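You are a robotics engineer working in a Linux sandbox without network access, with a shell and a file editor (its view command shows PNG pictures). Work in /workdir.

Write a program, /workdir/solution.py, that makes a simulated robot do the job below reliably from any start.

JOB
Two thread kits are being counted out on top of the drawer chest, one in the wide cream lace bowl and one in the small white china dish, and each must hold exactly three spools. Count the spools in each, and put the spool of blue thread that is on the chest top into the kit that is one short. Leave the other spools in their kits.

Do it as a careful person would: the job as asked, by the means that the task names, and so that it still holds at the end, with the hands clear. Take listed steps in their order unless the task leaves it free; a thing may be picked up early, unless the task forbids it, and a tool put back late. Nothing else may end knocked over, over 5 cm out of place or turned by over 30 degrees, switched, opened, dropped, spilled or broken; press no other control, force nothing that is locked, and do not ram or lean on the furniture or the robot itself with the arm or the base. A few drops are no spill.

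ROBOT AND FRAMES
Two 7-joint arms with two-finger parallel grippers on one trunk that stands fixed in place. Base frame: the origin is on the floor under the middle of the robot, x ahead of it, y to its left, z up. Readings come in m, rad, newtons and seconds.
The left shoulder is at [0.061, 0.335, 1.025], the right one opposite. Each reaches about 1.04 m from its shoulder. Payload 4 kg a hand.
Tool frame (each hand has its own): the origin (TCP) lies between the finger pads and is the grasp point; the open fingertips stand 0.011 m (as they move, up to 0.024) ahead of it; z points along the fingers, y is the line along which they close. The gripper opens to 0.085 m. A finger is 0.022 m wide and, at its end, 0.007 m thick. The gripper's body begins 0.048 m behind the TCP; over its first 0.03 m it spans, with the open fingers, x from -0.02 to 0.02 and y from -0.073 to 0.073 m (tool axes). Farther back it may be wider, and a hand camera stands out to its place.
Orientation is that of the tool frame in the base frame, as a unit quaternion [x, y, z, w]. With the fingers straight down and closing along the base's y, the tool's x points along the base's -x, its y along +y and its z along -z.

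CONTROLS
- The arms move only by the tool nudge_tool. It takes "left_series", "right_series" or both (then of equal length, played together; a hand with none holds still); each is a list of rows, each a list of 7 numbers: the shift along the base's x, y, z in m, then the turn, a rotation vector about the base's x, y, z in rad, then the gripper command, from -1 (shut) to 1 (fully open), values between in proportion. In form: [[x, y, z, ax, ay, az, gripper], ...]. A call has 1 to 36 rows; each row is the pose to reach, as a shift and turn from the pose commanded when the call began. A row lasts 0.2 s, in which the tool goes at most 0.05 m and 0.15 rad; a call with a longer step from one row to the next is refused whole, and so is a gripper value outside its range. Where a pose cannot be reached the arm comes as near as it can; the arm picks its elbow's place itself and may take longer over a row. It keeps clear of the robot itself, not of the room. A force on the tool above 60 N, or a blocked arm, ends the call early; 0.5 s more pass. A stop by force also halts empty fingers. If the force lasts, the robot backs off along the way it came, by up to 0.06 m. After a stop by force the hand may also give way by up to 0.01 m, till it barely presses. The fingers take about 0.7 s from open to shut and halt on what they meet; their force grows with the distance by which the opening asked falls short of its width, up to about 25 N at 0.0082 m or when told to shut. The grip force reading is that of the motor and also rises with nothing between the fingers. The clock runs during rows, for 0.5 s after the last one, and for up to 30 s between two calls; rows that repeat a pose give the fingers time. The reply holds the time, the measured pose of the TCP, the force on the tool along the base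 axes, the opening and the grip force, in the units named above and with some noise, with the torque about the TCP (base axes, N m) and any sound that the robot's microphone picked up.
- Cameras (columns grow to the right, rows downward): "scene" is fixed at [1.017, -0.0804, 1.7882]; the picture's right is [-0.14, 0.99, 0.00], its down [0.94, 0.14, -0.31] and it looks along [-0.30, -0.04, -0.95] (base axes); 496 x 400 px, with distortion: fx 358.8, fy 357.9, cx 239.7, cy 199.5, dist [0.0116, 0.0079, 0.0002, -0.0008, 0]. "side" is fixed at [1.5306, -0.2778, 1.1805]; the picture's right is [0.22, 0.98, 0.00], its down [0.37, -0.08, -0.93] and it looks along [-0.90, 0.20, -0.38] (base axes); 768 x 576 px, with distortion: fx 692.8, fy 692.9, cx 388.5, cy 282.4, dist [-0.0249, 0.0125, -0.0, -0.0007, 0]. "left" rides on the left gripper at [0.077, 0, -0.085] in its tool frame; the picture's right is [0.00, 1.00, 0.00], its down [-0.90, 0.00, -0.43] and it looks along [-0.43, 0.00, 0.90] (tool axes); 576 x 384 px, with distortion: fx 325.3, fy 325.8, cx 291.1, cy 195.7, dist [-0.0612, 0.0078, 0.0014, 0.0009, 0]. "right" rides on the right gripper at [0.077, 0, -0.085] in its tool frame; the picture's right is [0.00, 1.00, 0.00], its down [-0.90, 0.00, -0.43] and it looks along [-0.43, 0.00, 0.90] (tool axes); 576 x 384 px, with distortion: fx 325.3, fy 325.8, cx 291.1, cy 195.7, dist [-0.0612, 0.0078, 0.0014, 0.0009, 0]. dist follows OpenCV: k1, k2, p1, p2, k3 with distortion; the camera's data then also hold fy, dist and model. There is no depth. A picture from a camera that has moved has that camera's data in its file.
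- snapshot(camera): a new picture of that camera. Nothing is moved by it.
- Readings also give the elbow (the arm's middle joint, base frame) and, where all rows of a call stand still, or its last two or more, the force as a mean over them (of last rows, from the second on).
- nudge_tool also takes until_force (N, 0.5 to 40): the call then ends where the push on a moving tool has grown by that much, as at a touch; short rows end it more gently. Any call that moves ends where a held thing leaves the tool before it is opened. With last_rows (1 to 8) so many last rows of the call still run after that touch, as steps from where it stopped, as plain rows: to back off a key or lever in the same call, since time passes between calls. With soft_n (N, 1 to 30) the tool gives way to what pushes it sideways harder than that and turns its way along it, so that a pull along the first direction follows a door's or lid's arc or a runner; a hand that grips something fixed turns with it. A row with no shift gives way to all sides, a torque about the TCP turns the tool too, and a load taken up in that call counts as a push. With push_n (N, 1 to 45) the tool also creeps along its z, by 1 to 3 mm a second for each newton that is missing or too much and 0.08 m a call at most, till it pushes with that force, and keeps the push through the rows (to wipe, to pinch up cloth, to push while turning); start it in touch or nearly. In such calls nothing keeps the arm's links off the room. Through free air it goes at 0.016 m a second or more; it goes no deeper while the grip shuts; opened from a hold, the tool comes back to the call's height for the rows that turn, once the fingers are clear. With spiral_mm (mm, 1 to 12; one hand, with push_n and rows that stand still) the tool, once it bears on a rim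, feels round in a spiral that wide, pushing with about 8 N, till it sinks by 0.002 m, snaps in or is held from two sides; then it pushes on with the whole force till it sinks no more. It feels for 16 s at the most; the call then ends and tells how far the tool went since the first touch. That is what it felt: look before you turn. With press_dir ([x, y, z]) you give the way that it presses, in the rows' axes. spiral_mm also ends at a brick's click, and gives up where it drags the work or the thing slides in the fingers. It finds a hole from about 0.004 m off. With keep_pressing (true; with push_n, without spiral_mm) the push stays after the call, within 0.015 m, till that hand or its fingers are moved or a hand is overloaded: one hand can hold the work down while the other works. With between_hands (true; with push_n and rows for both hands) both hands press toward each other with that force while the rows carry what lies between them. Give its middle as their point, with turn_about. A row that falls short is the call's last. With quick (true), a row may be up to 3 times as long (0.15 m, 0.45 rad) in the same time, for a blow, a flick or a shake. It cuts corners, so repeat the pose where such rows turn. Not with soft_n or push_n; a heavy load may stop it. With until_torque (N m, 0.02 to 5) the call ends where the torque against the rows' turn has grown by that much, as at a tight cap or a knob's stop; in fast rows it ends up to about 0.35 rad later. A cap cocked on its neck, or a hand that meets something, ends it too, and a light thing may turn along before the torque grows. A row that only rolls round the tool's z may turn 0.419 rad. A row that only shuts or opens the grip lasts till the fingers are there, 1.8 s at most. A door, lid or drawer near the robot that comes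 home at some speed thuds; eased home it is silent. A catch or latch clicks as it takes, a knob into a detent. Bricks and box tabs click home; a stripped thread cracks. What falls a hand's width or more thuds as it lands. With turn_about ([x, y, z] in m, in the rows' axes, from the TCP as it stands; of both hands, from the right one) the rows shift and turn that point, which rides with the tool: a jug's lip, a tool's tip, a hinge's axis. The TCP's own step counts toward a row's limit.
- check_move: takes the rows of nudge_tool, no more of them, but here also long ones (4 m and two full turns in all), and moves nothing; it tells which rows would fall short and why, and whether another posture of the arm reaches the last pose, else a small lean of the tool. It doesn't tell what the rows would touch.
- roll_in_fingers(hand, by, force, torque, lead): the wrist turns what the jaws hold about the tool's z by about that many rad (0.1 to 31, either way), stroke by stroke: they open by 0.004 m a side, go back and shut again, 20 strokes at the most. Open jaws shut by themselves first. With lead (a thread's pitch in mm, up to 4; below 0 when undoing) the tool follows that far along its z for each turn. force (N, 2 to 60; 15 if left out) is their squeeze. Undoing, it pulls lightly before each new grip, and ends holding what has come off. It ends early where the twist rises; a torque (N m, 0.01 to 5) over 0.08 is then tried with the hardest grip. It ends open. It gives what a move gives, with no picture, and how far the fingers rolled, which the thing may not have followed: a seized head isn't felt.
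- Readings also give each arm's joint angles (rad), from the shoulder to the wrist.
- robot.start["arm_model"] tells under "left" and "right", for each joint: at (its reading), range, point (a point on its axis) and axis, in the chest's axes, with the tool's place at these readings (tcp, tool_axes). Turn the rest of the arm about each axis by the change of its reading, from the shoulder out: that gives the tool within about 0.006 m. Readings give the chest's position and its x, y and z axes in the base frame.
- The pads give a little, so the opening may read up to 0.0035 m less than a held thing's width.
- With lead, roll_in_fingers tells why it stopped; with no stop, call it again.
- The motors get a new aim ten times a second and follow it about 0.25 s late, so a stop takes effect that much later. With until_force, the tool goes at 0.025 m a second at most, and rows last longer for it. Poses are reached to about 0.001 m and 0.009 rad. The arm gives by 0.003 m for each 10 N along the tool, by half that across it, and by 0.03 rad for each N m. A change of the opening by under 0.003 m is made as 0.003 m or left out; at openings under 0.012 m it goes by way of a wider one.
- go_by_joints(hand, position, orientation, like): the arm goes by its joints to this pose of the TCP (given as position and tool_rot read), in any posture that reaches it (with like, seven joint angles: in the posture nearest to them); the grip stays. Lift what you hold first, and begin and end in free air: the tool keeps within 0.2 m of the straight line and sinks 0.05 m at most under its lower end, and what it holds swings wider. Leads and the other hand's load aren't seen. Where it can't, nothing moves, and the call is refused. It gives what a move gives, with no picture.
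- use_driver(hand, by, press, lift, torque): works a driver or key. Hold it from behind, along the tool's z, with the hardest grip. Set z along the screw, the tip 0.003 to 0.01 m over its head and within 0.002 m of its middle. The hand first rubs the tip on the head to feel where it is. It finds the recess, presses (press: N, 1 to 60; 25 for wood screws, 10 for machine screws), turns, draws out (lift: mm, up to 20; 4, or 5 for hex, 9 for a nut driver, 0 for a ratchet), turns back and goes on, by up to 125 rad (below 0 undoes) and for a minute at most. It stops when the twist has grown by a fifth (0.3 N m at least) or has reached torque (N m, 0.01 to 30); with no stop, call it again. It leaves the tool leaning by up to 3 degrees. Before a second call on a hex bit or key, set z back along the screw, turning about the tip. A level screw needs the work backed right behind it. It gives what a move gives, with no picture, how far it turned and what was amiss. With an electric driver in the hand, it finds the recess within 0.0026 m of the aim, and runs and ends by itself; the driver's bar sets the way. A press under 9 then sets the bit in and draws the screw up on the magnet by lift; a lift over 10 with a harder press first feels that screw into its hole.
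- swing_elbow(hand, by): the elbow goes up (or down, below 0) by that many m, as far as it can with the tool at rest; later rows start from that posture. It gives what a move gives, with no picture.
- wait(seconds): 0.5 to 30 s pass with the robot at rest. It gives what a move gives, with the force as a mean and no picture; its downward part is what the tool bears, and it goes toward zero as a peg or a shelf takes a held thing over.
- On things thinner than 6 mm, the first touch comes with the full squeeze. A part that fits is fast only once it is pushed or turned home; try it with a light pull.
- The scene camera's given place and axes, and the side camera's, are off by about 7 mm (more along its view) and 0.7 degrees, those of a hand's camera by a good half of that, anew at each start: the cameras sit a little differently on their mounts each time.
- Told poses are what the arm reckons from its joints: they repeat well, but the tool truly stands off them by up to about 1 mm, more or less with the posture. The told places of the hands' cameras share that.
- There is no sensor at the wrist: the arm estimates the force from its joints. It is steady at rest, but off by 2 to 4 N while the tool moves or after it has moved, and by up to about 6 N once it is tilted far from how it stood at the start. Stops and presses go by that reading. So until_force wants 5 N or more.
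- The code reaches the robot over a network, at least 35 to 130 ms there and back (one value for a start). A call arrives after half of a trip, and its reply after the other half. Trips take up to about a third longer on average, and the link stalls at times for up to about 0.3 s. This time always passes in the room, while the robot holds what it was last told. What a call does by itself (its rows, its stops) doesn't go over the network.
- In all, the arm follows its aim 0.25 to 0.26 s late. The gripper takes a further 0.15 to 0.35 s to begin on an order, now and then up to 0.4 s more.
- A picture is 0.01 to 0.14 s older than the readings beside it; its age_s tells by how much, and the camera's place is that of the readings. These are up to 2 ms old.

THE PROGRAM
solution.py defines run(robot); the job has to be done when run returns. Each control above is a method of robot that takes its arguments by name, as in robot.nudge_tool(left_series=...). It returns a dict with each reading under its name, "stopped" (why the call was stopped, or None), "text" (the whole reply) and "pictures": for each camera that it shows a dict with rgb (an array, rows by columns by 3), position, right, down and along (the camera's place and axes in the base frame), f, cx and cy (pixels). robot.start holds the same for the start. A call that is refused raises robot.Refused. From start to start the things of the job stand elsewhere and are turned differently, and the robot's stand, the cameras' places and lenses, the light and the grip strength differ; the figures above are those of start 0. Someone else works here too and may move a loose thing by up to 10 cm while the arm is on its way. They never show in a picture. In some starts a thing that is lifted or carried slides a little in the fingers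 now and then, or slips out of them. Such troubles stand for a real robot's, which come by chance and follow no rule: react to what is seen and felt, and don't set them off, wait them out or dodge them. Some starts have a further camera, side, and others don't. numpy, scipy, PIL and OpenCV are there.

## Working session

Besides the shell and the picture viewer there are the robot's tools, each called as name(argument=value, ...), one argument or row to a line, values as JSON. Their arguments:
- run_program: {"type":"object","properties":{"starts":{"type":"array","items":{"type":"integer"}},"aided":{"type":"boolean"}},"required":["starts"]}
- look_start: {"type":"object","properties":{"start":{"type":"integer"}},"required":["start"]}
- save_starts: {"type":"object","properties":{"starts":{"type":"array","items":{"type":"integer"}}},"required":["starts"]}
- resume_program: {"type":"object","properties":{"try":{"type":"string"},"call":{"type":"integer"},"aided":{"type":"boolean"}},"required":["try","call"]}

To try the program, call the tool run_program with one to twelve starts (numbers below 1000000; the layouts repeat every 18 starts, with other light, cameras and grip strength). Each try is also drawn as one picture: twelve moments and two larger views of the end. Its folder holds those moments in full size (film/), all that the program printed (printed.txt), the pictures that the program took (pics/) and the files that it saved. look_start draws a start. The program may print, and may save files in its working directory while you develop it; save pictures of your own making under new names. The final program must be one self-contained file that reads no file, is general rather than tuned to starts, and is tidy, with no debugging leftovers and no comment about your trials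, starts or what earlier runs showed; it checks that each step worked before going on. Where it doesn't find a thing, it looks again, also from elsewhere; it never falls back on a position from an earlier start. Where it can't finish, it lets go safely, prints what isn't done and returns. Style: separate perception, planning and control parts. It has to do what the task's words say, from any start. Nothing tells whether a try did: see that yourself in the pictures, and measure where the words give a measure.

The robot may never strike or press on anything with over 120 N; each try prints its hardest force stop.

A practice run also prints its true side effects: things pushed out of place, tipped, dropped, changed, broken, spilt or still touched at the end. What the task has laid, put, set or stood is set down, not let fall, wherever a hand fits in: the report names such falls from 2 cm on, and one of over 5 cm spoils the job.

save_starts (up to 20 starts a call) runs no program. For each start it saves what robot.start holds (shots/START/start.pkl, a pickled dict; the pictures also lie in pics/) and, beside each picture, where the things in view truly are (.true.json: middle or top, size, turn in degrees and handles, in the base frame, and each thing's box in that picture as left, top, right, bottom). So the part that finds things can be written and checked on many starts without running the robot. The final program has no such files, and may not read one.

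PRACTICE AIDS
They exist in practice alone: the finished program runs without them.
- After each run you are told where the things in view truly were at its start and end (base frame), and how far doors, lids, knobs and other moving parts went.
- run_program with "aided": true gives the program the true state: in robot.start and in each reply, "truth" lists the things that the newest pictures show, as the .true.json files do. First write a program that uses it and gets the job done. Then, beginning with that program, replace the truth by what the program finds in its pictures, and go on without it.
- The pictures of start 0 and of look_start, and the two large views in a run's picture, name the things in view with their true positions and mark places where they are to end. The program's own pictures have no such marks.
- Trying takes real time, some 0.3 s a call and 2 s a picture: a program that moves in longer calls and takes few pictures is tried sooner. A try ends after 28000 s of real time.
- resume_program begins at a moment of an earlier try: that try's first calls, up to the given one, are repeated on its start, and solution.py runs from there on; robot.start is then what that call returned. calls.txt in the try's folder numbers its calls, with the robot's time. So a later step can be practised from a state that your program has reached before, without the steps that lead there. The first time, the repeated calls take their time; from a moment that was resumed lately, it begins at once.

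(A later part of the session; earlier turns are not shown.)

```bash
cd /workdir && ls runs | tail -30 && wc -l dev/part1.py dev/part2.py && cat dev/part1.py
```

```text
008_start17
008_start18
008_start19
008_start20
008_start21
009_start22
009_start23
009_start24
009_start25
009_start26
009_start27
010_start28
010_start29
010_start30
010_start31
010_start32
010_start33
010_start34
011_start100
011_start101
011_start102
011_start103
011_start104
011_start105
011_start106
011_start107
011_start108
011_start109
011_start110
011_start111
  452 dev/part1.py
  785 dev/part2.py
 1237 total
"""Count two thread kits and put the loose spool of blue thread into the one that is short.

Lengths are in metres and angles in radians, in the base frame unless said otherwise.
A hand pose is the vector [x, y, z, heading, tilt]: the fingers close horizontally, across
the heading, and lean from straight down toward the heading by the tilt. The hand camera
is on the heading's side, so a positive tilt has it on top and a negative one underneath.
"""
from dataclasses import dataclass, field

import cv2
import numpy as np
from scipy import ndimage, optimize
from scipy.spatial import cKDTree
from scipy.spatial.transform import Rotation

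UP = np.array([0.0, 0.0, 1.0])
FULL_KIT = 3

# ------------------------------------------------------------------ the things and the hand

NOMINAL_TOP = 0.76          # height at which the search begins; the chest top is then measured
SPOOL_RADIUS = 0.015
SPOOL_FACE_RADIUS = 0.0146  # the flat part of a spool's white end
EDGE_BLOOM = 0.4            # pixels by which a bright edge seems to lie too far out
SPOOL_LENGTH = 0.054
THREAD_LENGTH = 0.045
BOWL_PANELS = 8

FULL_OPENING = 0.085
FINGER_HALF_WIDTH = 0.011
FINGER_THICKNESS = 0.007
OPEN_FINGERTIP = 0.011
FINGER_LINK = 0.057
WRIST_TO_TCP = 0.31
CAMERA_IN_TOOL = np.array([0.077, 0.0, -0.085])
CAMERA_PITCH = np.arctan2(0.43, 0.90)


@dataclass(frozen=True)
class Vessel:
    """A round vessel with a flat floor and a sloping wall."""
    name: str
    radius: float
    height: float
    floor_radius: float
    floor_height: float

    def height_at(self, radius):
        return np.interp(radius, [self.floor_radius, self.radius], [self.floor_height, self.height])


BOWL = Vessel("lace bowl", 0.108, 0.037, 0.046, 0.002)
DISH = Vessel("china dish", 0.059, 0.038, 0.040, 0.008)


@dataclass
class Spool:
    centre: np.ndarray
    lying_along: float = None   # heading of its axis if it lies on its side
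    blue: bool = False

    @property
    def upright(self):
        return self.lying_along is None


@dataclass
class Kit:
    vessel: Vessel
    foot: np.ndarray            # middle of the vessel's underside
    spools: list = field(default_factory=list)

    def contains(self, point):
        return level_distance(point, self.foot) < self.vessel.radius - SPOOL_RADIUS


def level_distance(a, b):
    return float(np.hypot(a[0] - b[0], a[1] - b[1]))


def bearing(origin, target):
    return float(np.arctan2(target[1] - origin[1], target[0] - origin[0]))


def direction(heading):
    heading = np.asarray(heading, float)
    return np.stack([np.cos(heading), np.sin(heading), 0 * heading], -1)


def wrap(angle):
    return (angle + np.pi) % (2 * np.pi) - np.pi


def grid(middle, half, step):
    """A level square of points, [i, j, xyz]."""
    ticks = np.arange(-round(half / step), round(half / step) + 1) * step
    x, y = np.meshgrid(ticks, ticks, indexing="ij")
    return np.stack([x, y, 0 * x], -1) + middle


def rings(middle, radii, count, heights=0.0):
    """Level circles of points about a vertical axis, [circle, point, xyz]."""
    radii, heights = np.broadcast_arrays(np.atleast_1d(radii), np.atleast_1d(heights))
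    spokes = direction(np.arange(count) * 2 * np.pi / count)
    return middle + radii[:, None, None] * spokes + heights[:, None, None] * UP


# ------------------------------------------------------------------------------- perception

def white_balanced(rgb):
    """The picture with the colour cast of its palest parts taken out."""
    rgb = np.asarray(rgb, np.float32)
    pixels = rgb[::3, ::3].reshape(-1, 3)
    pale = pixels.min(-1)
    white = np.median(pixels[pale >= np.percentile(pale, 80)], axis=0) + 1
    return rgb * (white.mean() / white).astype(np.float32)


class View:
    """A picture together with the camera that took it.

    The picture's entry "blockers", if any, lists spheres [x, y, z, radius] that hide what is behind them.
    """

    def __init__(self, picture, mount_error=(0.0, 0.0, 0.0)):
        self.rgb = white_balanced(picture["rgb"])
        self.axes = np.array([picture["right"], picture["down"], picture["along"]], float)
        self.position = np.array(picture["position"], float) + np.asarray(mount_error) @ self.axes
        self.focal = np.array([picture["f"], picture.get("fy", picture["f"])], float)
        self.principal = np.array([picture["cx"], picture["cy"]], float)
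        self.distortion = np.array(picture.get("dist", np.zeros(5)), float)
        self.unblocked = np.ones(self.rgb.shape[:2], np.uint8)
        for *centre, radius in picture.get("blockers", ()):
            depth = (centre - self.position) @ self.axes[2]
            if depth > 2 * radius:
                column, row = self.project(np.array(centre))
                cv2.circle(self.unblocked, (round(column), round(row)), round(radius / depth * self.focal[0]), 0, -1)

    def project(self, points):
        local = (points - self.position) @ self.axes.T
        x, y = (np.clip(local[..., k] / np.maximum(local[..., 2], 1e-3), -1.5, 1.5) for k in (0, 1))
        k1, k2, p1, p2, k3 = self.distortion
        r2 = x * x + y * y
        gain = 1 + r2 * (k1 + r2 * (k2 + r2 * k3))
        bent = np.stack([x * gain + 2 * p1 * x * y + p2 * (r2 + 2 * x * x),
                         y * gain + 2 * p2 * x * y + p1 * (r2 + 2 * y * y)], -1)
        return bent * self.focal + self.principal

    def sample(self, points, image=None):
        """The image's values at a 2-D array of points, and which of the points are in view."""
        image = self.rgb if image is None else image
        pixels = self.project(points).astype(np.float32)
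        in_view = cv2.remap(self.unblocked, pixels, None, cv2.INTER_NEAREST, borderMode=cv2.BORDER_CONSTANT) > 0
        return cv2.remap(image, pixels, None, cv2.INTER_LINEAR, borderMode=cv2.BORDER_REPLICATE), in_view

    def distance(self, point):
        return float(np.linalg.norm(point - self.position))

    def pixel_size(self, point):
        return self.distance(point) / self.focal[0]

    def at_height(self, point, height):
        """Where the line of sight through a point has this height."""
        sight = point - self.position
        return self.position + sight * (height - self.position[2]) / sight[2]


def ring_filter(image, step, radius, width, order=0):
    """Mean over a ring about each pixel, or that ring's angular harmonic of some order."""
    size = int(np.ceil((radius + width) / step)) + 1
    x, y = np.mgrid[-size:size + 1, -size:size + 1] * step
    weight = np.clip((width / 2 - np.abs(np.hypot(x, y) - radius)) / step + 0.5, 0, 1)
    kernel = weight / weight.sum() * np.exp(1j * order * np.arctan2(y, x))
    image = np.ascontiguousarray(image, np.float32)
    real = cv2.filter2D(image, -1, kernel.real.astype(np.float32))
    return real + 1j * cv2.filter2D(image, -1, kernel.imag.astype(np.float32)) if order else real


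def roundness(rgb, step, radii, blur):
    """How fully the edges run round a circle (0 to 1), as [radius, i, j] of its centre."""
    along_x, along_y = np.gradient(np.log(cv2.GaussianBlur(rgb, (0, 0), blur) + 15), axis=(0, 1))
    slope = (along_x + 1j * along_y) * blur
    edges = (slope ** 2).mean(-1) / ((np.abs(slope) ** 2).mean(-1) + 0.03 ** 2)
    return np.stack([ring_filter(edges.real, step, radius, step, 2).real
                     + ring_filter(edges.imag, step, radius, step, 2).imag for radius in radii])


def peaks(points, score, spacing, least):
    """The points at which a score peaks, best first."""
    found = (score == ndimage.maximum_filter(score, spacing)) & (score > least)
    return list(points[found][np.argsort(-score[found])])


def spot_spool_ends(view, middle, half, least):
    """Even white discs with a dark bore, near the level of `middle`."""
    step = 0.0015
    points = grid(middle, half, step)
    rgb, in_view = view.sample(points)
    pale = rgb.min(-1)
    face = ring_filter(pale, step, 0.0095, 0.005)
    unevenness = np.sqrt(np.maximum(ring_filter(pale ** 2, step, 0.0095, 0.005) - face ** 2, 0))
    bore = ring_filter(rgb.mean(-1), step, 0.0015, 0.003)
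    whole = ring_filter(in_view, step, 0.0095, 0.005) > 0.99
    return peaks(points, whole * (face - bore) / (unevenness + 0.05 * face + 1), 11, least)


def measure_spool_end(view, guess, slack=0.003):
    """Fit the rim of a level spool end; its size gives its distance. Returns (centre, quality)."""
    step = 0.0004
    pixel = max(view.pixel_size(guess), step)
    radii = SPOOL_FACE_RADIUS * np.arange(0.80, 1.21, 0.02)
    points = grid(guess, radii[-1] + slack + 0.003, step)
    score = roundness(view.sample(points)[0], step, radii, max(1.0, 0.7 * pixel / step))
    score *= np.linalg.norm(points - guess, axis=-1) <= slack
    k, i, j = np.unravel_index(np.argmax(score), score.shape)

    count = 72
    tried = radii[k] + np.linspace(-2.5, 2.5, 26) * pixel
    colours, _ = view.sample(rings(points[i, j], tried, count))
    change = np.linalg.norm(ndimage.gaussian_filter1d(colours, 1.5, axis=0, order=1, mode="nearest"), axis=-1)
    strongest = change.max(0) + 1e-6
    weight = np.maximum(change - 0.6 * strongest, 0) + 1e-9
    rim = tried @ weight / weight.sum(0)
    trust = np.minimum(strongest / np.median(strongest), 1)
    spokes = rings(np.zeros(3), 1.0, count)[0, :, :2]
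    dx, dy, radius = optimize.least_squares(lambda p: trust * (spokes @ p[:2] + p[2] - rim),
                                            [0, 0, radii[k]], loss="cauchy", f_scale=0.3 * pixel).x
    sight = points[i, j] + [dx, dy, 0] - view.position
    return view.position + sight * SPOOL_FACE_RADIUS / (radius - EDGE_BLOOM * pixel), float(score[k, i, j])


def blueness(view):
    """Per pixel, from 0 (not blue) to 1 (blue thread)."""
    rgb = cv2.GaussianBlur(view.rgb, (0, 0), 0.8)
    return np.clip((rgb[..., 2] / (rgb[..., :2].max(-1) + 4) - 1.07) / 0.2, 0, 1)


def has_blue_thread(view, centre):
    """Whether the side of an upright spool that faces the camera is blue."""
    sides = direction(bearing(centre, view.position) + np.linspace(-0.6, 0.6, 7)) * SPOOL_RADIUS
    heights = np.linspace(-0.35, 0.25, 7)[:, None, None] * THREAD_LENGTH * UP
    values, in_view = view.sample(centre + sides + heights, blueness(view))
    return bool(np.percentile(values * in_view, 75) > 0.25)


def spot_blue_patches(view, middle, half):
    """Middles of the blue patches that are about as large as a spool's side."""
    step = 0.002
    points = grid(middle, half, step)
    values, in_view = view.sample(points, blueness(view))
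    labels, count = ndimage.label((values > 0.5) & in_view)
    side = THREAD_LENGTH * 2 * SPOOL_RADIUS
    patches = [points[labels == k] for k in range(1, count + 1)]
    return [patch.mean(0) for patch in patches if 0.2 < len(patch) * step ** 2 / side < 2.0]


def measure_lying_spool(view, guess):
    """Fit a spool on its side to a blue patch. Returns (spool, quality)."""
    blue = blueness(view)
    sight = (view.position - guess) / view.distance(guess)

    def match(centres, heading):
        axis = direction(heading)
        across = np.cross(axis, sight)
        across /= np.linalg.norm(across)
        facing = np.cross(across, axis)

        def mean_blue(lengthwise, crosswise):
            bulge = np.sqrt(np.maximum(1 - crosswise ** 2, 0))
            section = SPOOL_RADIUS * (crosswise[:, None] * across + bulge[:, None] * facing)
            offsets = (lengthwise[:, None, None] * THREAD_LENGTH / 2 * axis + section).reshape(-1, 3)
            return view.sample(centres[:, None] + offsets, blue)[0].mean(-1)

        span = np.linspace(-0.9, 0.9, 7)
        beside = mean_blue(span, np.array([-1.3, -1.1, 1.1, 1.3]))
        beyond = mean_blue(np.array([-1.2, -1.08, 1.08, 1.2]), span)
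        return mean_blue(span, span) - beside - beyond

    best = (-np.inf, guess, 0.0)
    for half, step, turns in ((0.012, 0.002, np.arange(0, 180, 10)), (0.003, 0.0005, np.arange(-10, 11, 2))):
        centres = grid(best[1], half, step).reshape(-1, 3)
        headings = best[2] + np.radians(turns)
        scores = np.array([match(centres, heading) for heading in headings])
        k, i = np.unravel_index(np.argmax(scores), scores.shape)
        best = (float(scores[k, i]), centres[i], float(headings[k]))
    return Spool(best[1], best[2], blue=True), best[0]


def fine_pattern(view, place):
    """Brightness and colour detail of the size of the bowl's embroidery, with even contrast."""
    size = 1 / view.pixel_size(place)
    log = np.log(view.rgb + 15)
    planes = np.dstack([log.mean(-1), 3 * (log[..., 0] - log[..., 1]), 3 * (log[..., 1] - log[..., 2])])
    fine = cv2.GaussianBlur(planes, (0, 0), 0.002 * size) - cv2.GaussianBlur(planes, (0, 0), 0.008 * size)
    contrast = np.sqrt(cv2.GaussianBlur((fine ** 2).sum(-1), (0, 0), 0.012 * size))
    return fine / (contrast[..., None] + 0.03)


def panel_likeness(view, pattern, foot):
    """How alike the panels of a lace bowl standing at `foot` would look (0 to 1)."""
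    radii = np.arange(BOWL.floor_radius + 0.004, BOWL.radius - 0.004, 0.004)
    values, in_view = view.sample(rings(foot, radii, BOWL_PANELS * 14, BOWL.height_at(radii)), pattern)
    if in_view.mean() < 0.4:
        return 0.0
    weight = np.broadcast_to(in_view[..., None], values.shape)
    ring_mean = (weight * values).sum(1, keepdims=True) / (weight.sum(1, keepdims=True) + 1e-6)
    panels = (weight * (values - ring_mean)).reshape(len(radii), BOWL_PANELS, -1)
    others = weight.reshape(panels.shape).sum(1) - 1
    own = (panels ** 2).sum(1)
    return float((panels.sum(1) ** 2 - own).sum() / ((others * own).sum() + 1e-9))


def find_bowl(view, middle, half):
    """The foot of the lace bowl, known by its ring of like panels, or None."""
    step = 0.003
    pattern = fine_pattern(view, middle)
    feet = grid(middle, half + BOWL.radius, step)
    values, in_view = view.sample(feet + BOWL.height / 2 * UP, pattern)
    power = sum(np.abs(ring_filter(values[..., plane] * in_view, step, radius, 0.006, order)) ** 2
                for plane in range(3) for order in (BOWL_PANELS, 2 * BOWL_PANELS)
                for radius in np.arange(BOWL.floor_radius + 0.008, BOWL.radius - 0.008, 0.008))
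    power *= np.abs(feet - middle).max(-1) <= half

    def likeness(foot):
        return panel_likeness(view, pattern, foot)

    def best_near(guess, reach, spacing):
        return max(grid(guess, reach, spacing).reshape(-1, 3), key=likeness)

    rough = max((best_near(guess, 0.012, 0.004) for guess in [middle] + peaks(feet, power, 21, 0)[:5]), key=likeness)
    foot = best_near(rough, 0.004, 0.001)
    return foot if likeness(foot) > 0.21 else None


def find_dish(view, middle, half):
    """The foot of the china dish, known by its round rim, or None."""
    step = 0.0015
    radii = DISH.radius * np.arange(0.92, 1.09, 0.02)
    feet = grid(middle, half + radii[-1], step)
    rgb, in_view = view.sample(feet + DISH.height * UP)
    score = roundness(rgb, step, radii, max(1.0, 0.5 * view.pixel_size(middle) / step)).max(0)
    found = peaks(feet, score * in_view * (np.abs(feet - middle).max(-1) <= half), 31, 0.52)
    return found[0] if found else None


FINDERS = {BOWL: find_bowl, DISH: find_dish}


def measure_mount_error(pictures, tcp, tool):
    """How far a hand camera sits from its told place, in its own axes.

    All pictures show the open fingers, which stay dark while what lies behind them
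    changes. `tcp` and `tool` give the hand's pose in the first picture.
    """
    view = View(pictures[0])
    brightest = np.max([np.max(picture["rgb"], -1) for picture in pictures], 0).astype(np.float32)
    w, y, tip = FINGER_HALF_WIDTH, FULL_OPENING / 2 + 0.0008, OPEN_FINGERTIP
    edges = [([-w, y, tip - 0.029], [-w, y, tip - 0.004], [-1, 0, 0]),
             ([0.003 - w, y, tip], [w - 0.003, y, tip], [0, 0, 1]),
             ([w, y + 0.001, tip], [w, y + FINGER_THICKNESS - 0.001, tip], [0, 0, 1])]
    outline = np.concatenate([np.linspace(first, last, 8) for first, last, _ in edges])
    outline = tcp + tool.apply(np.concatenate([outline, outline * [1, -1, 1]]))
    outward = tool.apply(np.tile(np.repeat([normal for _, _, normal in edges], 8, axis=0), (2, 1)))
    error = np.zeros(3)
    for step, gap in ((0.0012, 0.002), (0.0002, 0.001)):
        errors = error + np.mgrid[-10:11, -10:11, -10:11].reshape(3, -1).T * step
        points = outline - (errors @ view.axes)[:, None]
        outside, inside = (view.sample(points + side * gap * outward, brightest)[0] for side in (1, -1))
        contrast = ((outside - inside) / (np.maximum(outside, inside) + 5)).mean(-1)
        error = errors[np.argmax(contrast)]
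    return error if contrast.max() > 0.2 else np.zeros(3)


class ChestTop:
    """What has been seen of the chest top: its height, the kits and the spools."""

    def __init__(self):
        self.kits = {}
        self.height = NOMINAL_TOP
        self._heights = []

    def level(self, point, above=0.0):
        return np.array([point[0], point[1], self.height + above])

    def kit_at(self, point):
        return next((kit for kit in self.kits.values() if kit.contains(point)), None)

    def seat(self, point):
        """How far above the chest top something rests at this point."""
        kit = self.kit_at(point)
        return float(kit.vessel.height_at(level_distance(point, kit.foot))) if kit else 0.0

    def _note_height(self, height, distance):
        self._heights.append((height, distance ** -4))
        heights, weights = np.array(sorted(self._heights)).T
        self.height = float(np.interp(weights.sum() / 2, np.cumsum(weights) - weights / 2, heights))

    def note_kits(self, view, middle, half):
        """Note the kits not yet known that a wide view shows."""
        for vessel, finder in FINDERS.items():
            foot = None if vessel in self.kits else finder(view, self.level(middle), half)
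            if foot is not None:
                ends = spot_spool_ends(view, foot + SPOOL_LENGTH * UP, vessel.radius + SPOOL_RADIUS, 3.5)
                kit = Kit(vessel, foot)
                kit.spools = [Spool(end - SPOOL_LENGTH / 2 * UP) for end in ends if kit.contains(end)]
                if kit.spools:
                    self.kits[vessel] = kit

    def read_kit(self, view, kit):
        """The kit as a close view shows it now, or None."""
        foot = FINDERS[kit.vessel](view, self.level(kit.foot), 0.12)
        if foot is None:
            return None
        seen = Kit(kit.vessel, foot)
        seen.spools = [spool for spool in self.upright_spools(view, foot, kit.vessel.radius, seen)
                       if seen.contains(spool.centre)]
        return seen

    def upright_spools(self, view, middle, half, kit=None):
        """The upright spools that a close view shows round `middle`."""
        spools = []
        for spot in spot_spool_ends(view, self.level(middle, SPOOL_LENGTH + 0.003), half + SPOOL_RADIUS, 5.0):
            seat = kit.vessel.floor_height if kit and kit.contains(spot) else self.seat(spot)
            end, quality = measure_spool_end(view, spot)
            if quality > 0.4:
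                self._note_height(end[2] - SPOOL_LENGTH - seat, view.distance(end))
            else:
                end = spot
            centre = view.at_height(end, self.height + seat + SPOOL_LENGTH) - SPOOL_LENGTH / 2 * UP
            spools.append(Spool(centre, blue=has_blue_thread(view, centre)))
        return spools

    def blue_spool(self, view, middle, half):
        """The blue spool nearest to `middle` that a close view shows, upright or lying, or None."""
        found = [spool for spool in self.upright_spools(view, middle, half) if spool.blue]
        if not found:
            for patch in spot_blue_patches(view, self.level(middle, SPOOL_RADIUS), half + SPOOL_LENGTH):
                guess = view.at_height(patch, self.height + self.seat(patch) + SPOOL_RADIUS)
                spool, quality = measure_lying_spool(view, guess)
                if quality > 0.55:
                    found.append(spool)
        return min(found, key=lambda spool: level_distance(spool.centre, middle), default=None)

    def loose_spool_hints(self, view, middle, half):
        """Places in a wide view that may hold the blue spool: loose spool ends, then blue patches."""
        def near_first(points):
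            return sorted((p for p in points if level_distance(p, middle) < half),
                          key=lambda p: level_distance(p, middle))

        ends = spot_spool_ends(view, self.level(middle, SPOOL_LENGTH), half, 3.5)
        patches = spot_blue_patches(view, self.level(middle, SPOOL_RADIUS), half)
        return near_first(end for end in ends if not self.kit_at(end)) + near_first(patches)
```

```bash
cd /workdir && cat dev/part2.py
```

```text
# --------------------------------------------------------------------------------- planning

WRIST_REACH = (0.30, 0.718)             # comfortable distances from shoulder to wrist
HEADING_RANGE = np.radians(125)         # either way from the line shoulder - hand
UPRIGHT_TILTS = np.radians([50, 55, 60, 45])
APPROACH = 0.08                         # length of the straight way in and out, along the fingers
RELEASE_GAP = 0.006                     # between each finger and a spool that is let go
AMPLE = 0.014                           # clearance beyond which more is no better
CARRY_CLEARANCE = 0.009
CARRY_HEIGHT = 0.04                     # over the cloths and flat things on the chest top
WIDE_LOOK, CLOSE_LOOK = 0.44, 0.27      # distances of the hand camera from what it looks at


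class Mishap(Exception):
    """A step went wrong; look again and go on from what is seen."""


class GiveUp(Exception):
    """The job cannot be finished."""


def hand_pose(position, heading, tilt):
    return np.array([*position, heading, tilt], float)


def tool_axes(pose):
    """Rotation matrices, with the tool's x, y and z as columns, of one pose or many."""
    pose = np.asarray(pose)
    ahead, tilt = direction(pose[..., 3]), pose[..., 4:5]
    x = ahead * np.cos(tilt) + UP * np.sin(tilt)
    z = ahead * np.sin(tilt) - UP * np.cos(tilt)
    return np.stack([x, np.cross(z, x), z], -1)


def shifted(pose, offset):
    return hand_pose(pose[:3] + offset, *pose[3:])


def backed_off(pose, distance=APPROACH):
    return shifted(pose, -distance * tool_axes(pose)[:, 2])


def hand_spheres(opening):
    """The hand as spheres [x, y, z, radius] in the tool frame."""
    def link_length_along(width):
        return np.sqrt(FINGER_LINK ** 2 - (width / 2 - 0.005) ** 2)

    tip = OPEN_FINGERTIP + link_length_along(opening) - link_length_along(FULL_OPENING)
    pad, inner = FINGER_THICKNESS / 2, opening / 2
    corner = FINGER_HALF_WIDTH - pad
    finger = [[x, inner + pad, tip - pad - back, pad + 0.001] for x in (-corner, 0, corner) for back in (0, 0.008)]
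    finger += [[x, inner + 0.006, tip - back, 0.008] for x in (-0.004, 0.004) for back in (0.018, 0.030)]
    finger += [[0, inner + 0.014, tip - 0.046, 0.016], [0, 0.028 + 0.6 * inner, -0.060, 0.022], [0, 0.02, -0.066, 0.024]]
    body = [[0, 0, z, 0.046] for z in (-0.11, -0.15, -0.19, -0.23)]
    cameras = [[CAMERA_IN_TOOL[0], y, CAMERA_IN_TOOL[2] - 0.012, 0.028] for y in (-0.008, 0.008)]
    cameras += [[0.062, y, -0.155, 0.024] for y in (-0.025, 0.025)]
    return np.vstack([finger, np.multiply(finger, [1, -1, 1, 1]), body, cameras])


@dataclass
class Hold:
    """How a spool sits in the fingers, in the tool frame."""
    centre: np.ndarray
    axis: np.ndarray            # toward the end that is to be on top

    @property
    def by_its_ends(self):
        return abs(self.axis[1]) > 0.5

    @property
    def width(self):
        return SPOOL_LENGTH if self.by_its_ends else 2 * SPOOL_RADIUS

    @property
    def standing_tilt(self):
        """The hand's tilt at which the spool is upright."""
        return float(np.arctan2(self.axis[0], -self.axis[2]))

    def hand_for(self, centre, heading, tilt):
        """The hand pose that brings the spool's centre to a point."""
        pose = hand_pose(centre, heading, tilt)
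        return shifted(pose, -tool_axes(pose) @ self.centre)

    def spool_centre(self, pose):
        return pose[:3] + tool_axes(pose) @ self.centre

    def cover(self):
        """Spheres that hide about as much as the held spool does."""
        points = self.centre + np.linspace(-0.5, 0.5, 5)[:, None] * SPOOL_LENGTH * self.axis
        return np.c_[points, np.full(len(points), SPOOL_RADIUS + 0.002)]

    def rims(self):
        """The rims of the held spool as small spheres."""
        across = np.cross(self.axis, [1, 0, 0] if self.by_its_ends else [0, 1, 0])
        angles = np.arange(12)[:, None] * np.pi / 6
        rim = (SPOOL_RADIUS - 0.002) * (np.cos(angles) * across + np.sin(angles) * np.cross(self.axis, across))
        points = np.vstack([self.centre + rim + end * (SPOOL_LENGTH / 2 - 0.002) * self.axis for end in (-1, 0, 1)])
        return np.c_[points, np.full(len(points), 0.002)]


def side_hold(standing_tilt, depth):
    """Across the thread, a little above the spool's middle, `depth` ahead of the TCP."""
    axis = np.array([np.sin(standing_tilt), 0, -np.cos(standing_tilt)])
    return Hold(np.array([0, 0, depth]) - 0.007 * axis, axis)


def upright_hold(tilt):
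    return side_hold(tilt, 0.012)


@dataclass
class Grasp:
    pose: np.ndarray
    hold: Hold
    opening: float


def choose_short_kit(kits):
    """The kit that lacks one spool, if the other is complete."""
    short = [kit for kit in kits if len(kit.spools) == FULL_KIT - 1]
    full = [kit for kit in kits if len(kit.spools) == FULL_KIT]
    return short[0] if len(short) == 1 and len(full) == len(kits) - 1 else None


class Planner:
    """Chooses hand poses that are in reach and clear of what is known of the chest top."""

    def __init__(self, shoulder, top):
        self.shoulder = shoulder
        self.top = top

    def _obstacles(self, vessels=True):
        points = [np.zeros((1, 3))]
        for kit in self.top.kits.values():
            if vessels:
                radii = np.append(np.arange(0, kit.vessel.radius, 0.004), kit.vessel.radius)
                points.append(rings(self.top.level(kit.foot), radii, 150, kit.vessel.height_at(radii)))
            for spool in kit.spools:
                heights = np.linspace(-0.5, 0.5, 19) * SPOOL_LENGTH
                points.append(rings(spool.centre, SPOOL_RADIUS, 32, heights))
                points.append(rings(spool.centre, np.arange(0, SPOOL_RADIUS, 0.004), 16, SPOOL_LENGTH / 2))
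        return cKDTree(np.vstack([part.reshape(-1, 3) for part in points]))

    def _clearance(self, poses, spheres, obstacles):
        """For each pose, the least gaps from the spheres to the obstacles and to the chest top."""
        poses = np.atleast_2d(poses)
        centres = poses[:, None, :3] + spheres[:, :3] @ tool_axes(poses).transpose(0, 2, 1)
        gaps = obstacles.query(centres, distance_upper_bound=0.07)[0] - spheres[:, 3]
        return np.minimum(gaps.min(1), AMPLE), (centres[..., 2] - spheres[:, 3]).min(1) - self.top.height

    def _wrist_distance(self, poses):
        poses = np.atleast_2d(poses)
        return np.linalg.norm(poses[:, :3] - WRIST_TO_TCP * tool_axes(poses)[..., 2] - self.shoulder, axis=-1)

    def in_reach(self, poses):
        poses = np.atleast_2d(poses)
        distance = self._wrist_distance(poses)
        outward = np.arctan2(poses[:, 1] - self.shoulder[1], poses[:, 0] - self.shoulder[0])
        return bool(np.all((distance > WRIST_REACH[0]) & (distance < WRIST_REACH[1])
                           & (np.abs(poses[:, 3] - outward) < HEADING_RANGE)))

    def _headings(self, target, spread, step=10):
        """Headings at a target, from the line of the shoulder outward; the arm's own side first."""
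        inward = -np.sign(self.shoulder[1])
        turns = sorted(np.arange(-spread, spread + 1, step), key=lambda turn: abs(turn - 1))
        return bearing(self.shoulder, target) + inward * np.radians(turns)

    def standby(self):
        return hand_pose([self.shoulder[0] + 0.48, self.shoulder[1], self.top.height + 0.30], 0.0, np.radians(25))

    def look(self, target, distance):
        """A pose from which the hand camera sees a place above the fingers."""
        target = self.top.level(target, SPOOL_LENGTH / 2)
        sight = CAMERA_PITCH - 0.1
        to_target = CAMERA_IN_TOOL + distance * np.array([-np.sin(sight), 0, np.cos(sight)])
        for tilt in np.radians([45, 35, 55, 25, 65]):
            for heading in self._headings(target, 80):
                pose = hand_pose(target, heading, tilt)
                pose = shifted(pose, -tool_axes(pose) @ to_target)
                if self.in_reach(pose):
                    return pose
        return None

    def _way_clearance(self, pose, opening, obstacles):
        """The least gaps of the open hand on its straight way to or from a pose."""
        way = np.linspace(pose, backed_off(pose), 5)
        return [float(gaps.min()) for gaps in self._clearance(way, hand_spheres(opening), obstacles)]

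    def _best_grasp(self, candidates):
        """Of (pose, hold) pairs in order of liking, the first with the most room."""
        obstacles = self._obstacles()
        best, best_room = None, 0.002
        for pose, hold in candidates:
            if self.in_reach([pose, backed_off(pose)]):
                for opening in (hold.width + 0.03, hold.width + 0.014):
                    room, above_top = self._way_clearance(pose, opening, obstacles)
                    if above_top > 0.001 and room > best_room + 0.001:
                        best, best_room = Grasp(pose, hold, opening), room
        return best

    def upright_grasp(self, spool, tilt, liked_heading):
        hold = upright_hold(tilt)
        headings = sorted(self._headings(spool.centre, 100), key=lambda heading: abs(heading - liked_heading))
        return self._best_grasp((hold.hand_for(spool.centre, heading, tilt), hold) for heading in headings)

    def lying_grasp(self, spool):
        """Across the thread, so that the spool can be stood up; else by its ends, to be laid better."""
        outward = bearing(self.shoulder, spool.centre)

        def headings(line):
            return sorted(outward + wrap(line - outward + np.array([0, np.pi])), key=lambda h: abs(h - outward))

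        across = [(side_hold(tilt - np.sign(tilt) * np.pi / 2, 0.019), heading, tilt)
                  for tilt in np.radians([45, 55, -30, -25]) for heading in headings(spool.lying_along)]
        by_ends = [(Hold(np.array([0, 0, 0.016]), np.array([0, 1.0, 0])), heading, tilt)
                   for tilt in np.radians([30, 45, 55]) for heading in headings(spool.lying_along + np.pi / 2)]
        for ways in (across, by_ends):
            grasp = self._best_grasp((hold.hand_for(spool.centre, heading, tilt), hold) for hold, heading, tilt in ways)
            if grasp:
                return grasp
        return None

    def place_in(self, kit, holds):
        """The hand pose that stands a spool on a kit's floor with the most room, or None."""
        vessel = kit.vessel
        middle = self.top.level(kit.foot, vessel.floor_height + SPOOL_LENGTH / 2)
        spots = grid(middle, vessel.floor_radius, 0.003).reshape(-1, 3)
        spots = [spot for spot in spots if level_distance(spot, middle) <= vessel.floor_radius - SPOOL_RADIUS - 0.004]

        def gap(spot):
            return min([level_distance(spot, other.centre) - 2 * SPOOL_RADIUS for other in kit.spools], default=AMPLE)

        obstacles = self._obstacles()
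        best, best_score = None, 0.0
        for spot in sorted(spots, key=gap, reverse=True)[:16]:
            for hold in holds:
                for heading in self._headings(spot, 60, 5):
                    pose = hold.hand_for(spot, heading, hold.standing_tilt)
                    if self.in_reach([pose, backed_off(pose), shifted(pose, 0.06 * UP)]):
                        room = min(gap(spot), self._way_clearance(pose, hold.width + 2 * RELEASE_GAP, obstacles)[0])
                        score = room + 0.005 - 0.05 * level_distance(spot, middle)
                        if score > best_score + 0.0002:
                            best, best_score = pose, score
        return best

    def place_on_top(self, point, hold, start):
        """Hand poses that set a held spool on the bare chest top, the least turn first.

        A spool held by its ends is laid so that it points away from the shoulder.
        """
        if hold.by_its_ends:
            centre, tilt = self.top.level(point, SPOOL_RADIUS), np.radians(20)
            headings = bearing(self.shoulder, point) + np.radians([90, -90])
        else:
            centre, tilt = self.top.level(point, SPOOL_LENGTH / 2), hold.standing_tilt
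            headings = self._headings(point, 120)
        obstacles = self._obstacles()
        poses = [hold.hand_for(centre, heading, tilt) for heading in sorted(headings, key=lambda h: abs(h - start[3]))]
        return [pose for pose in poses if self.in_reach([pose, backed_off(pose)])
                and min(self._way_clearance(pose, hold.width + 2 * RELEASE_GAP, obstacles)) > 0.002]

    def carry(self, start, goal, hold):
        """A way from above `start` to above `goal` on which hand and spool clear everything, or None.

        It is level over the chest top and sinks inside a kit as soon as there is room.
        """
        obstacles = self._obstacles()
        spheres = np.vstack([hand_spheres(hold.width), hold.rims()])
        centres = np.linspace(hold.spool_centre(start), hold.spool_centre(goal), 25)
        angles = np.linspace(start[3:], goal[3:], 25)
        lifts = np.array([CARRY_CLEARANCE if self.top.kit_at(centre) else CARRY_HEIGHT for centre in centres])
        while lifts.max() < 0.14:
            lifts = np.maximum.accumulate(lifts[::-1])[::-1]
            way = [hold.hand_for(self.top.level(centre, SPOOL_LENGTH / 2 + lift), *angle)
                   for centre, lift, angle in zip(centres, lifts, angles)]
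            tight = np.minimum(*self._clearance(way, spheres, obstacles)) < CARRY_CLEARANCE
            if not tight.any():
                return way
            lifts += 0.002 * tight
        return None


# ---------------------------------------------------------------------------------- control

MAX_ROWS = 36
FREE_SPEED, CARRY_SPEED, CLOSE_SPEED = 0.045, 0.028, 0.018      # metres a row, at the most
TURN_PER_METRE = 3.0                                            # radians that count as a metre
ELBOW_UP = [0.0, 0.4, 0.0, 1.8, 0.0, 0.4, 0.0]                  # joints mid-range, camera on top
TOUCH_FORCE = 5.0
KIT_STOPS = (0.15, 0.06)                                        # distances at which the kit is seen anew


class Arm:
    """One arm, moved through hand poses."""

    def __init__(self, robot, side):
        self.robot, self.side = robot, side
        self.reply = robot.start
        self.shoulder = self._shoulder(robot.start)
        self.opening_asked = FULL_OPENING
        self.pose = self.measured_pose()
        self.askew = Rotation.identity()        # from `pose` to how the tool stands after a hindered move
        self.mount_error = np.zeros(3)

    def _shoulder(self, start):
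        in_chest = start["arm_model"][self.side]["point"][1]
        return np.array(start["chest position"]) + np.array(in_chest) @ np.array(start["chest axes"])

    def reading(self, name):
        return self.reply[f"{self.side}_{name}"]

    def measured_pose(self):
        x, y, z = Rotation.from_quat(self.reading("tool_rot")).as_matrix().T
        return hand_pose(self.reading("position"), np.arctan2(y[0], -y[1]), np.arctan2(x[2], -z[2]))

    def picture(self, hold=None):
        """A picture by the hand camera, with the places of the fingers and of what they hold."""
< truncated lines 320-471 >
...idle.shoulder, idle.pose), 0.0)
        idle.follow([shifted(idle.pose, 0.05 * UP), parked])
        if not self.arm.go_by_joints(self.planner.standby()):
            raise GiveUp("the arm cannot take up its working posture")

    def work_area(self):
        return np.mean([arm.shoulder for arm in self.arms], axis=0) + [0.65, 0, 0]

    def travel(self, pose):
        """Go with the empty hand to a pose, over the spools' tops."""
        arm, safe = self.arm, self.top.height + SPOOL_LENGTH + 0.06
        raised = [shifted(end, max(0.0, safe - end[2]) * UP) for end in (arm.pose, pose)]
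        if arm.follow([*raised, pose]):
            return
        if arm.reply["stopped"]:
            raise Mishap("The hand met something on its way")
        self.withdraw()
        if not (arm.go_by_joints(shifted(pose, max(0.0, safe + 0.1 - pose[2]) * UP)) and arm.follow([pose])):
            raise Mishap("The hand did not get where it should")

    def withdraw(self):
        arm, standby = self.arm, self.planner.standby()
        if not arm.follow([shifted(arm.pose, max(0.0, self.top.height + 0.16 - arm.pose[2]) * UP), standby]):
            arm.go_by_joints(standby)

    def look_at(self, point, distance):
        """A view of a place by the hand camera, or None if it is out of reach."""
        pose = self.planner.look(point, distance)
        if pose is None:
            return None
        self.travel(pose)
        return self.arm.view()

    def wide_views(self, middle):
        """Ever more views of the chest top: by the fixed cameras, then by the hand from above."""
        self.withdraw()
        for camera in ("scene", "side"):
            if camera in self.robot.start["pictures"]:
                yield View(self.robot.snapshot(camera=camera)["pictures"][camera])
        for dx, dy in ((0, 0), (0, -0.2), (0.2, -0.2), (0.2, 0), (-0.15, 0), (-0.15, -0.2)):
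            view = self.look_at(middle + [dx, -np.sign(self.arm.shoulder[1]) * dy, 0], WIDE_LOOK)
            if view:
                yield view

    # -- finding and counting

    def locate_kits(self):
        views = self.wide_views(self.work_area())
        while len(self.top.kits) < len(FINDERS):
            view = next(views, None)
            if view is None:
                raise GiveUp("the two kits were not found, so nothing was moved")
            self.top.note_kits(view, self.work_area(), 0.5)

    def calibrate(self, pictures):
        start, side = self.robot.start, self.arm.side
        self.arm.mount_error = measure_mount_error([start["pictures"][side], *pictures], start[f"{side}_position"],
                                                   Rotation.from_quat(start[f"{side}_tool_rot"]))

    def inspect_kits(self, distance, offset=(0, 0, 0), calibrate=False):
        """Look closely at each kit. Returns the kits as seen."""
        pictures = {}
        for kit in self.top.kits.values():
            pose = self.planner.look(kit.foot + offset, distance)
            if pose is None:
                raise GiveUp(f"the {kit.vessel.name} is out of reach")
            self.travel(pose)
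            pictures[kit.vessel] = self.arm.picture()
        if calibrate:
            self.calibrate(list(pictures.values()))
        seen = [self.top.read_kit(View(picture, self.arm.mount_error), self.top.kits[vessel])
                for vessel, picture in pictures.items()]
        return [kit for kit in seen if kit]

    def count_kits(self):
        """Count the spools in both kits. Returns the vessel of the kit that is one short."""
        for distance, offset in ((CLOSE_LOOK, 0.0), (CLOSE_LOOK + 0.05, 0.04), (WIDE_LOOK, -0.04)):
            kits = self.inspect_kits(distance, [0, offset, 0], calibrate=True)
            self.top.kits.update({kit.vessel: kit for kit in kits})
            print("Counted " + ", ".join(f"{len(kit.spools)} in the {kit.vessel.name}" for kit in kits) + ".")
            short = choose_short_kit(kits) if len(kits) == len(FINDERS) else None
            if short:
                return short.vessel
        raise GiveUp("no single kit is one spool short, so nothing was moved")

    def update_kits(self):
        """See again where the kits and their spools stand."""
        self.top.kits = {kit.vessel: kit for kit in self.inspect_kits(CLOSE_LOOK + 0.05)}
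        self.locate_kits()

    def blue_spool_near(self, point):
        """Look at a place from high above; a spool on its side is then measured from closer."""
        view = self.look_at(point, WIDE_LOOK)
        spool = view and self.top.blue_spool(view, point, 0.16)
        if spool and not spool.upright:
            view = self.look_at(spool.centre, CLOSE_LOOK)
            spool = view and self.top.blue_spool(view, spool.centre, 0.10)
        return spool

    def places_to_search(self):
        kits = np.mean([kit.foot for kit in self.top.kits.values()], axis=0)
        if self.last_seen is None:
            yield from self.top.loose_spool_hints(View(self.robot.start["pictures"]["scene"]), kits, 0.5)[:2]
        else:
            yield self.last_seen
        middle = (kits + self.work_area()) / 2 if self.last_seen is None else self.last_seen
        for view in self.wide_views(middle):
            yield from self.top.loose_spool_hints(view, middle, 0.45)[:2]

    def find_blue_spool(self):
        for place in self.places_to_search():
            spool = self.blue_spool_near(place)
            if spool:
                self.last_seen = spool.centre
                return spool
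        raise GiveUp("the blue spool is nowhere to be seen on the chest top")

    # -- handling the spool

    def take(self, spool, plan):
        """Grasp a spool; `plan` gives the grasp for it each time that it has been seen anew."""
        arm = self.arm
        grasp = plan(spool)
        for looks in range(5):
            if grasp is None:
                raise GiveUp("there is no safe way to grasp the blue spool")
            arm.opening_asked = min(grasp.opening, FULL_OPENING)
            if looks:
                arm.follow([backed_off(grasp.pose)], CARRY_SPEED)
            else:
                self.travel(backed_off(grasp.pose))
            seen = self.top.blue_spool(arm.view(), spool.centre, 0.12)
            if seen is None or seen.upright != spool.upright:
                raise Mishap("The blue spool is not where it was")
            moved = level_distance(seen.centre, spool.centre)
            spool, self.last_seen = seen, seen.centre
            if moved < 0.01:
                break
            grasp = plan(spool)
        else:
            raise Mishap("The blue spool does not stay in one place")

        heading = grasp.pose[3]
        if not spool.upright:
            square = spool.lying_along + (np.pi / 2 if grasp.hold.by_its_ends else 0)
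            heading += wrap(2 * (square - heading)) / 2
        pose = grasp.hold.hand_for(spool.centre, heading, grasp.pose[4])
        guard = {} if spool.upright else {"until_force": 2 * TOUCH_FORCE}
        if not arm.follow([backed_off(pose), pose], CLOSE_SPEED, **guard):
            if np.linalg.norm(arm.pose[:3] - pose[:3]) > 0.006:
                raise Mishap("The fingers did not get round the spool")
            arm.follow([backed_off(arm.pose, 0.003)])
        if spool.upright:
            self.centre_on(spool, grasp.hold)

        arm.set_opening(0.0)
        if not arm.holds(grasp.hold.width):
            raise Mishap("The fingers did not close on the spool")
        self.hold = grasp.hold
        if spool.upright and not self.top.kit_at(spool.centre) and self.free_place is None:
            self.free_place = spool.centre

    def centre_on(self, spool, hold):
        """With the fingers round the spool, see that it is still there and centre them on it."""
        arm = self.arm
        seen = [other for other in self.top.upright_spools(arm.view(), spool.centre, 0.015)
                if level_distance(other.centre, spool.centre) < 0.012]
        if not seen:
            raise Mishap("The blue spool is not between the fingers")
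        pose = hold.hand_for(seen[0].centre, *arm.pose[3:])
        if np.linalg.norm(pose[:3] - arm.pose[:3]) > 0.0015:
            arm.follow([pose], CLOSE_SPEED)

    def carry(self, waypoints, speed=CARRY_SPEED):
        arrived = self.arm.follow(waypoints, speed)
        self.last_seen = self.hold.spool_centre(self.arm.pose)
        if not self.arm.holds(self.hold.width) or "left the tool" in (self.arm.reply["stopped"] or ""):
            self.hold = None
            raise Mishap("The spool slipped out of the fingers")
        if not arrived:
            raise Mishap("The hand was held up while carrying the spool")

    def check_hold(self, view):
        """Follow the upright spool's sliding and turning in the fingers by its upper end."""
        hold, pose = self.hold, self.arm.measured_pose()
        axes = tool_axes(pose)
        expected = hold.centre + SPOOL_LENGTH / 2 * hold.axis
        end, quality = measure_spool_end(view, pose[:3] + axes @ expected, 0.012)
        if quality < 0.35:
            raise Mishap("The spool no longer sits upright in the fingers")
        slide = axes.T @ (end - pose[:3]) - expected
        self.hold = Hold(hold.centre + slide * [1, 0, 1], hold.axis)

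    def set_down(self, pose):
        """Lower the held spool until it rests, let it go and draw the hand back."""
        arm = self.arm
        self.carry([shifted(pose, 0.008 * UP)], CLOSE_SPEED)
        if not arm.lower_until_touch(pose[2]):
            print("No touch was felt where the spool should rest.")
        self.last_seen = self.hold.spool_centre(arm.pose)
        self.release()

    def release(self):
        arm = self.arm
        arm.set_opening(arm.reading("opening") + 2 * RELEASE_GAP)
        self.hold = None
        arm.follow([backed_off(arm.pose)], CLOSE_SPEED)

    def put_into(self, vessel, spool):
        """Take the upright spool and stand it in a kit, watching both on the way."""
        goal = self.planner.place_in(self.top.kits[vessel], [upright_hold(tilt) for tilt in UPRIGHT_TILTS])
        if goal is None:
            raise GiveUp(f"there is no place in the {vessel.name} that the hand can get to")
        self.take(spool, lambda seen: self.planner.upright_grasp(seen, goal[4], goal[3]))
        self.carry(self.way_to(self.hold.hand_for(self.last_seen, *goal[3:])))
        self.check_hold(self.arm.view())
        for standoff in KIT_STOPS:
            goal = self.approach(vessel, goal, standoff)
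        self.carry(self.way_to(goal))
        self.check_hold(self.arm.view())
        centre = self.top.level(self.hold.spool_centre(goal), vessel.floor_height + SPOOL_LENGTH / 2)
        self.set_down(self.hold.hand_for(centre, *goal[3:]))

    def way_to(self, goal):
        way = self.planner.carry(self.arm.pose, goal, self.hold)
        if way is None:
            raise Mishap("There is no clear way for the spool")
        return way

    def approach(self, vessel, goal, standoff):
        """Carry the spool to some distance from its place in a kit. Returns that place as seen from there."""
        for _ in range(3):
            way = self.way_to(goal)
            self.carry(way[:1] + [pose for pose in way if level_distance(pose, goal) >= standoff])
            view = self.arm.view(self.hold)
            self.check_hold(view)
            stayed = self.kit_stayed(view, vessel)
            goal = self.planner.place_in(self.top.kits[vessel], [self.hold])
            if goal is None:
                raise Mishap(f"The {vessel.name} cannot be reached with this grasp")
            if stayed:
                return goal
        raise Mishap(f"The {vessel.name} does not stay in one place")

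    def kit_stayed(self, view, vessel):
        """Bring a kit up to date from a view on the way to it. Returns whether it is where it was."""
        known = self.top.kits[vessel]
        seen = self.top.read_kit(view, known)
        if seen is None:
            raise Mishap(f"The {vessel.name} is not where it was")
        shift = seen.foot - known.foot
        if len(seen.spools) != len(known.spools):
            seen.spools = [Spool(spool.centre + shift * [1, 1, 0]) for spool in known.spools]
        self.top.kits[vessel] = seen
        return level_distance(seen.foot, known.foot) < 0.015

    def stand_up(self, spool):
        """Take the lying spool to a free place and stand it there, or lay it better for that."""
        self.take(spool, self.planner.lying_grasp)
        self.put_on_top(spool.centre if self.free_place is None else self.free_place)

    def put_on_top(self, point):
        for goal in self.planner.place_on_top(point, self.hold, self.arm.pose):
            way = self.planner.carry(self.arm.pose, goal, self.hold)
            if way and self.arm.can_follow(way + [goal]):
                self.carry(way)
                self.set_down(goal)
                return
        raise Mishap("There is no way to set the spool down on the chest top")

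    def let_go(self):
        """Set down what is held and take the hand up and away."""
        arm = self.arm
        if self.hold is not None and self.free_place is not None and arm.holds(self.hold.width):
            try:
                self.put_on_top(self.free_place)
            except Mishap as mishap:
                print(f"{mishap}.")
        if self.hold is not None and arm.holds(self.hold.width):
            arm.lower_until_touch(self.top.height + SPOOL_RADIUS)
            self.last_seen = self.hold.spool_centre(arm.pose)
            self.release()
        self.hold = None
        if arm.opening_asked == 0.0 and arm.reading("opening") > 0.005:
            self.release()
        arm.follow([backed_off(arm.pose, 0.06)], CLOSE_SPEED)

    def stand_clear(self):
        if self.arm is not None:
            self.let_go()
            self.withdraw()

    def confirm(self, vessel, spool):
        """Count both kits once more."""
        wanted = {other: FULL_KIT - (other is vessel and not spool.upright) for other in self.top.kits}
        for distance, offset in ((CLOSE_LOOK, 0.0), (CLOSE_LOOK + 0.05, 0.04)):
            counts = {kit.vessel: len(kit.spools) for kit in self.inspect_kits(distance, [0, offset, 0])}
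            if counts == wanted:
                print(f"Done: the blue spool {'stands' if spool.upright else 'lies'} in the {vessel.name}, "
                      f"and each kit holds {FULL_KIT} spools.")
                return
        raise GiveUp(f"the blue spool is in the {vessel.name}, but the upright spools count "
                     + ", ".join(f"{count} in the {other.name}" for other, count in counts.items()))


def run(robot):
    job = Job(robot)
    try:
        job.run()
    except (GiveUp, Mishap) as trouble:
        print(f"Not done: {trouble}.")
    try:
        job.stand_clear()
    except Mishap as trouble:
        print(f"The hand may not be clear: {trouble}.")
```

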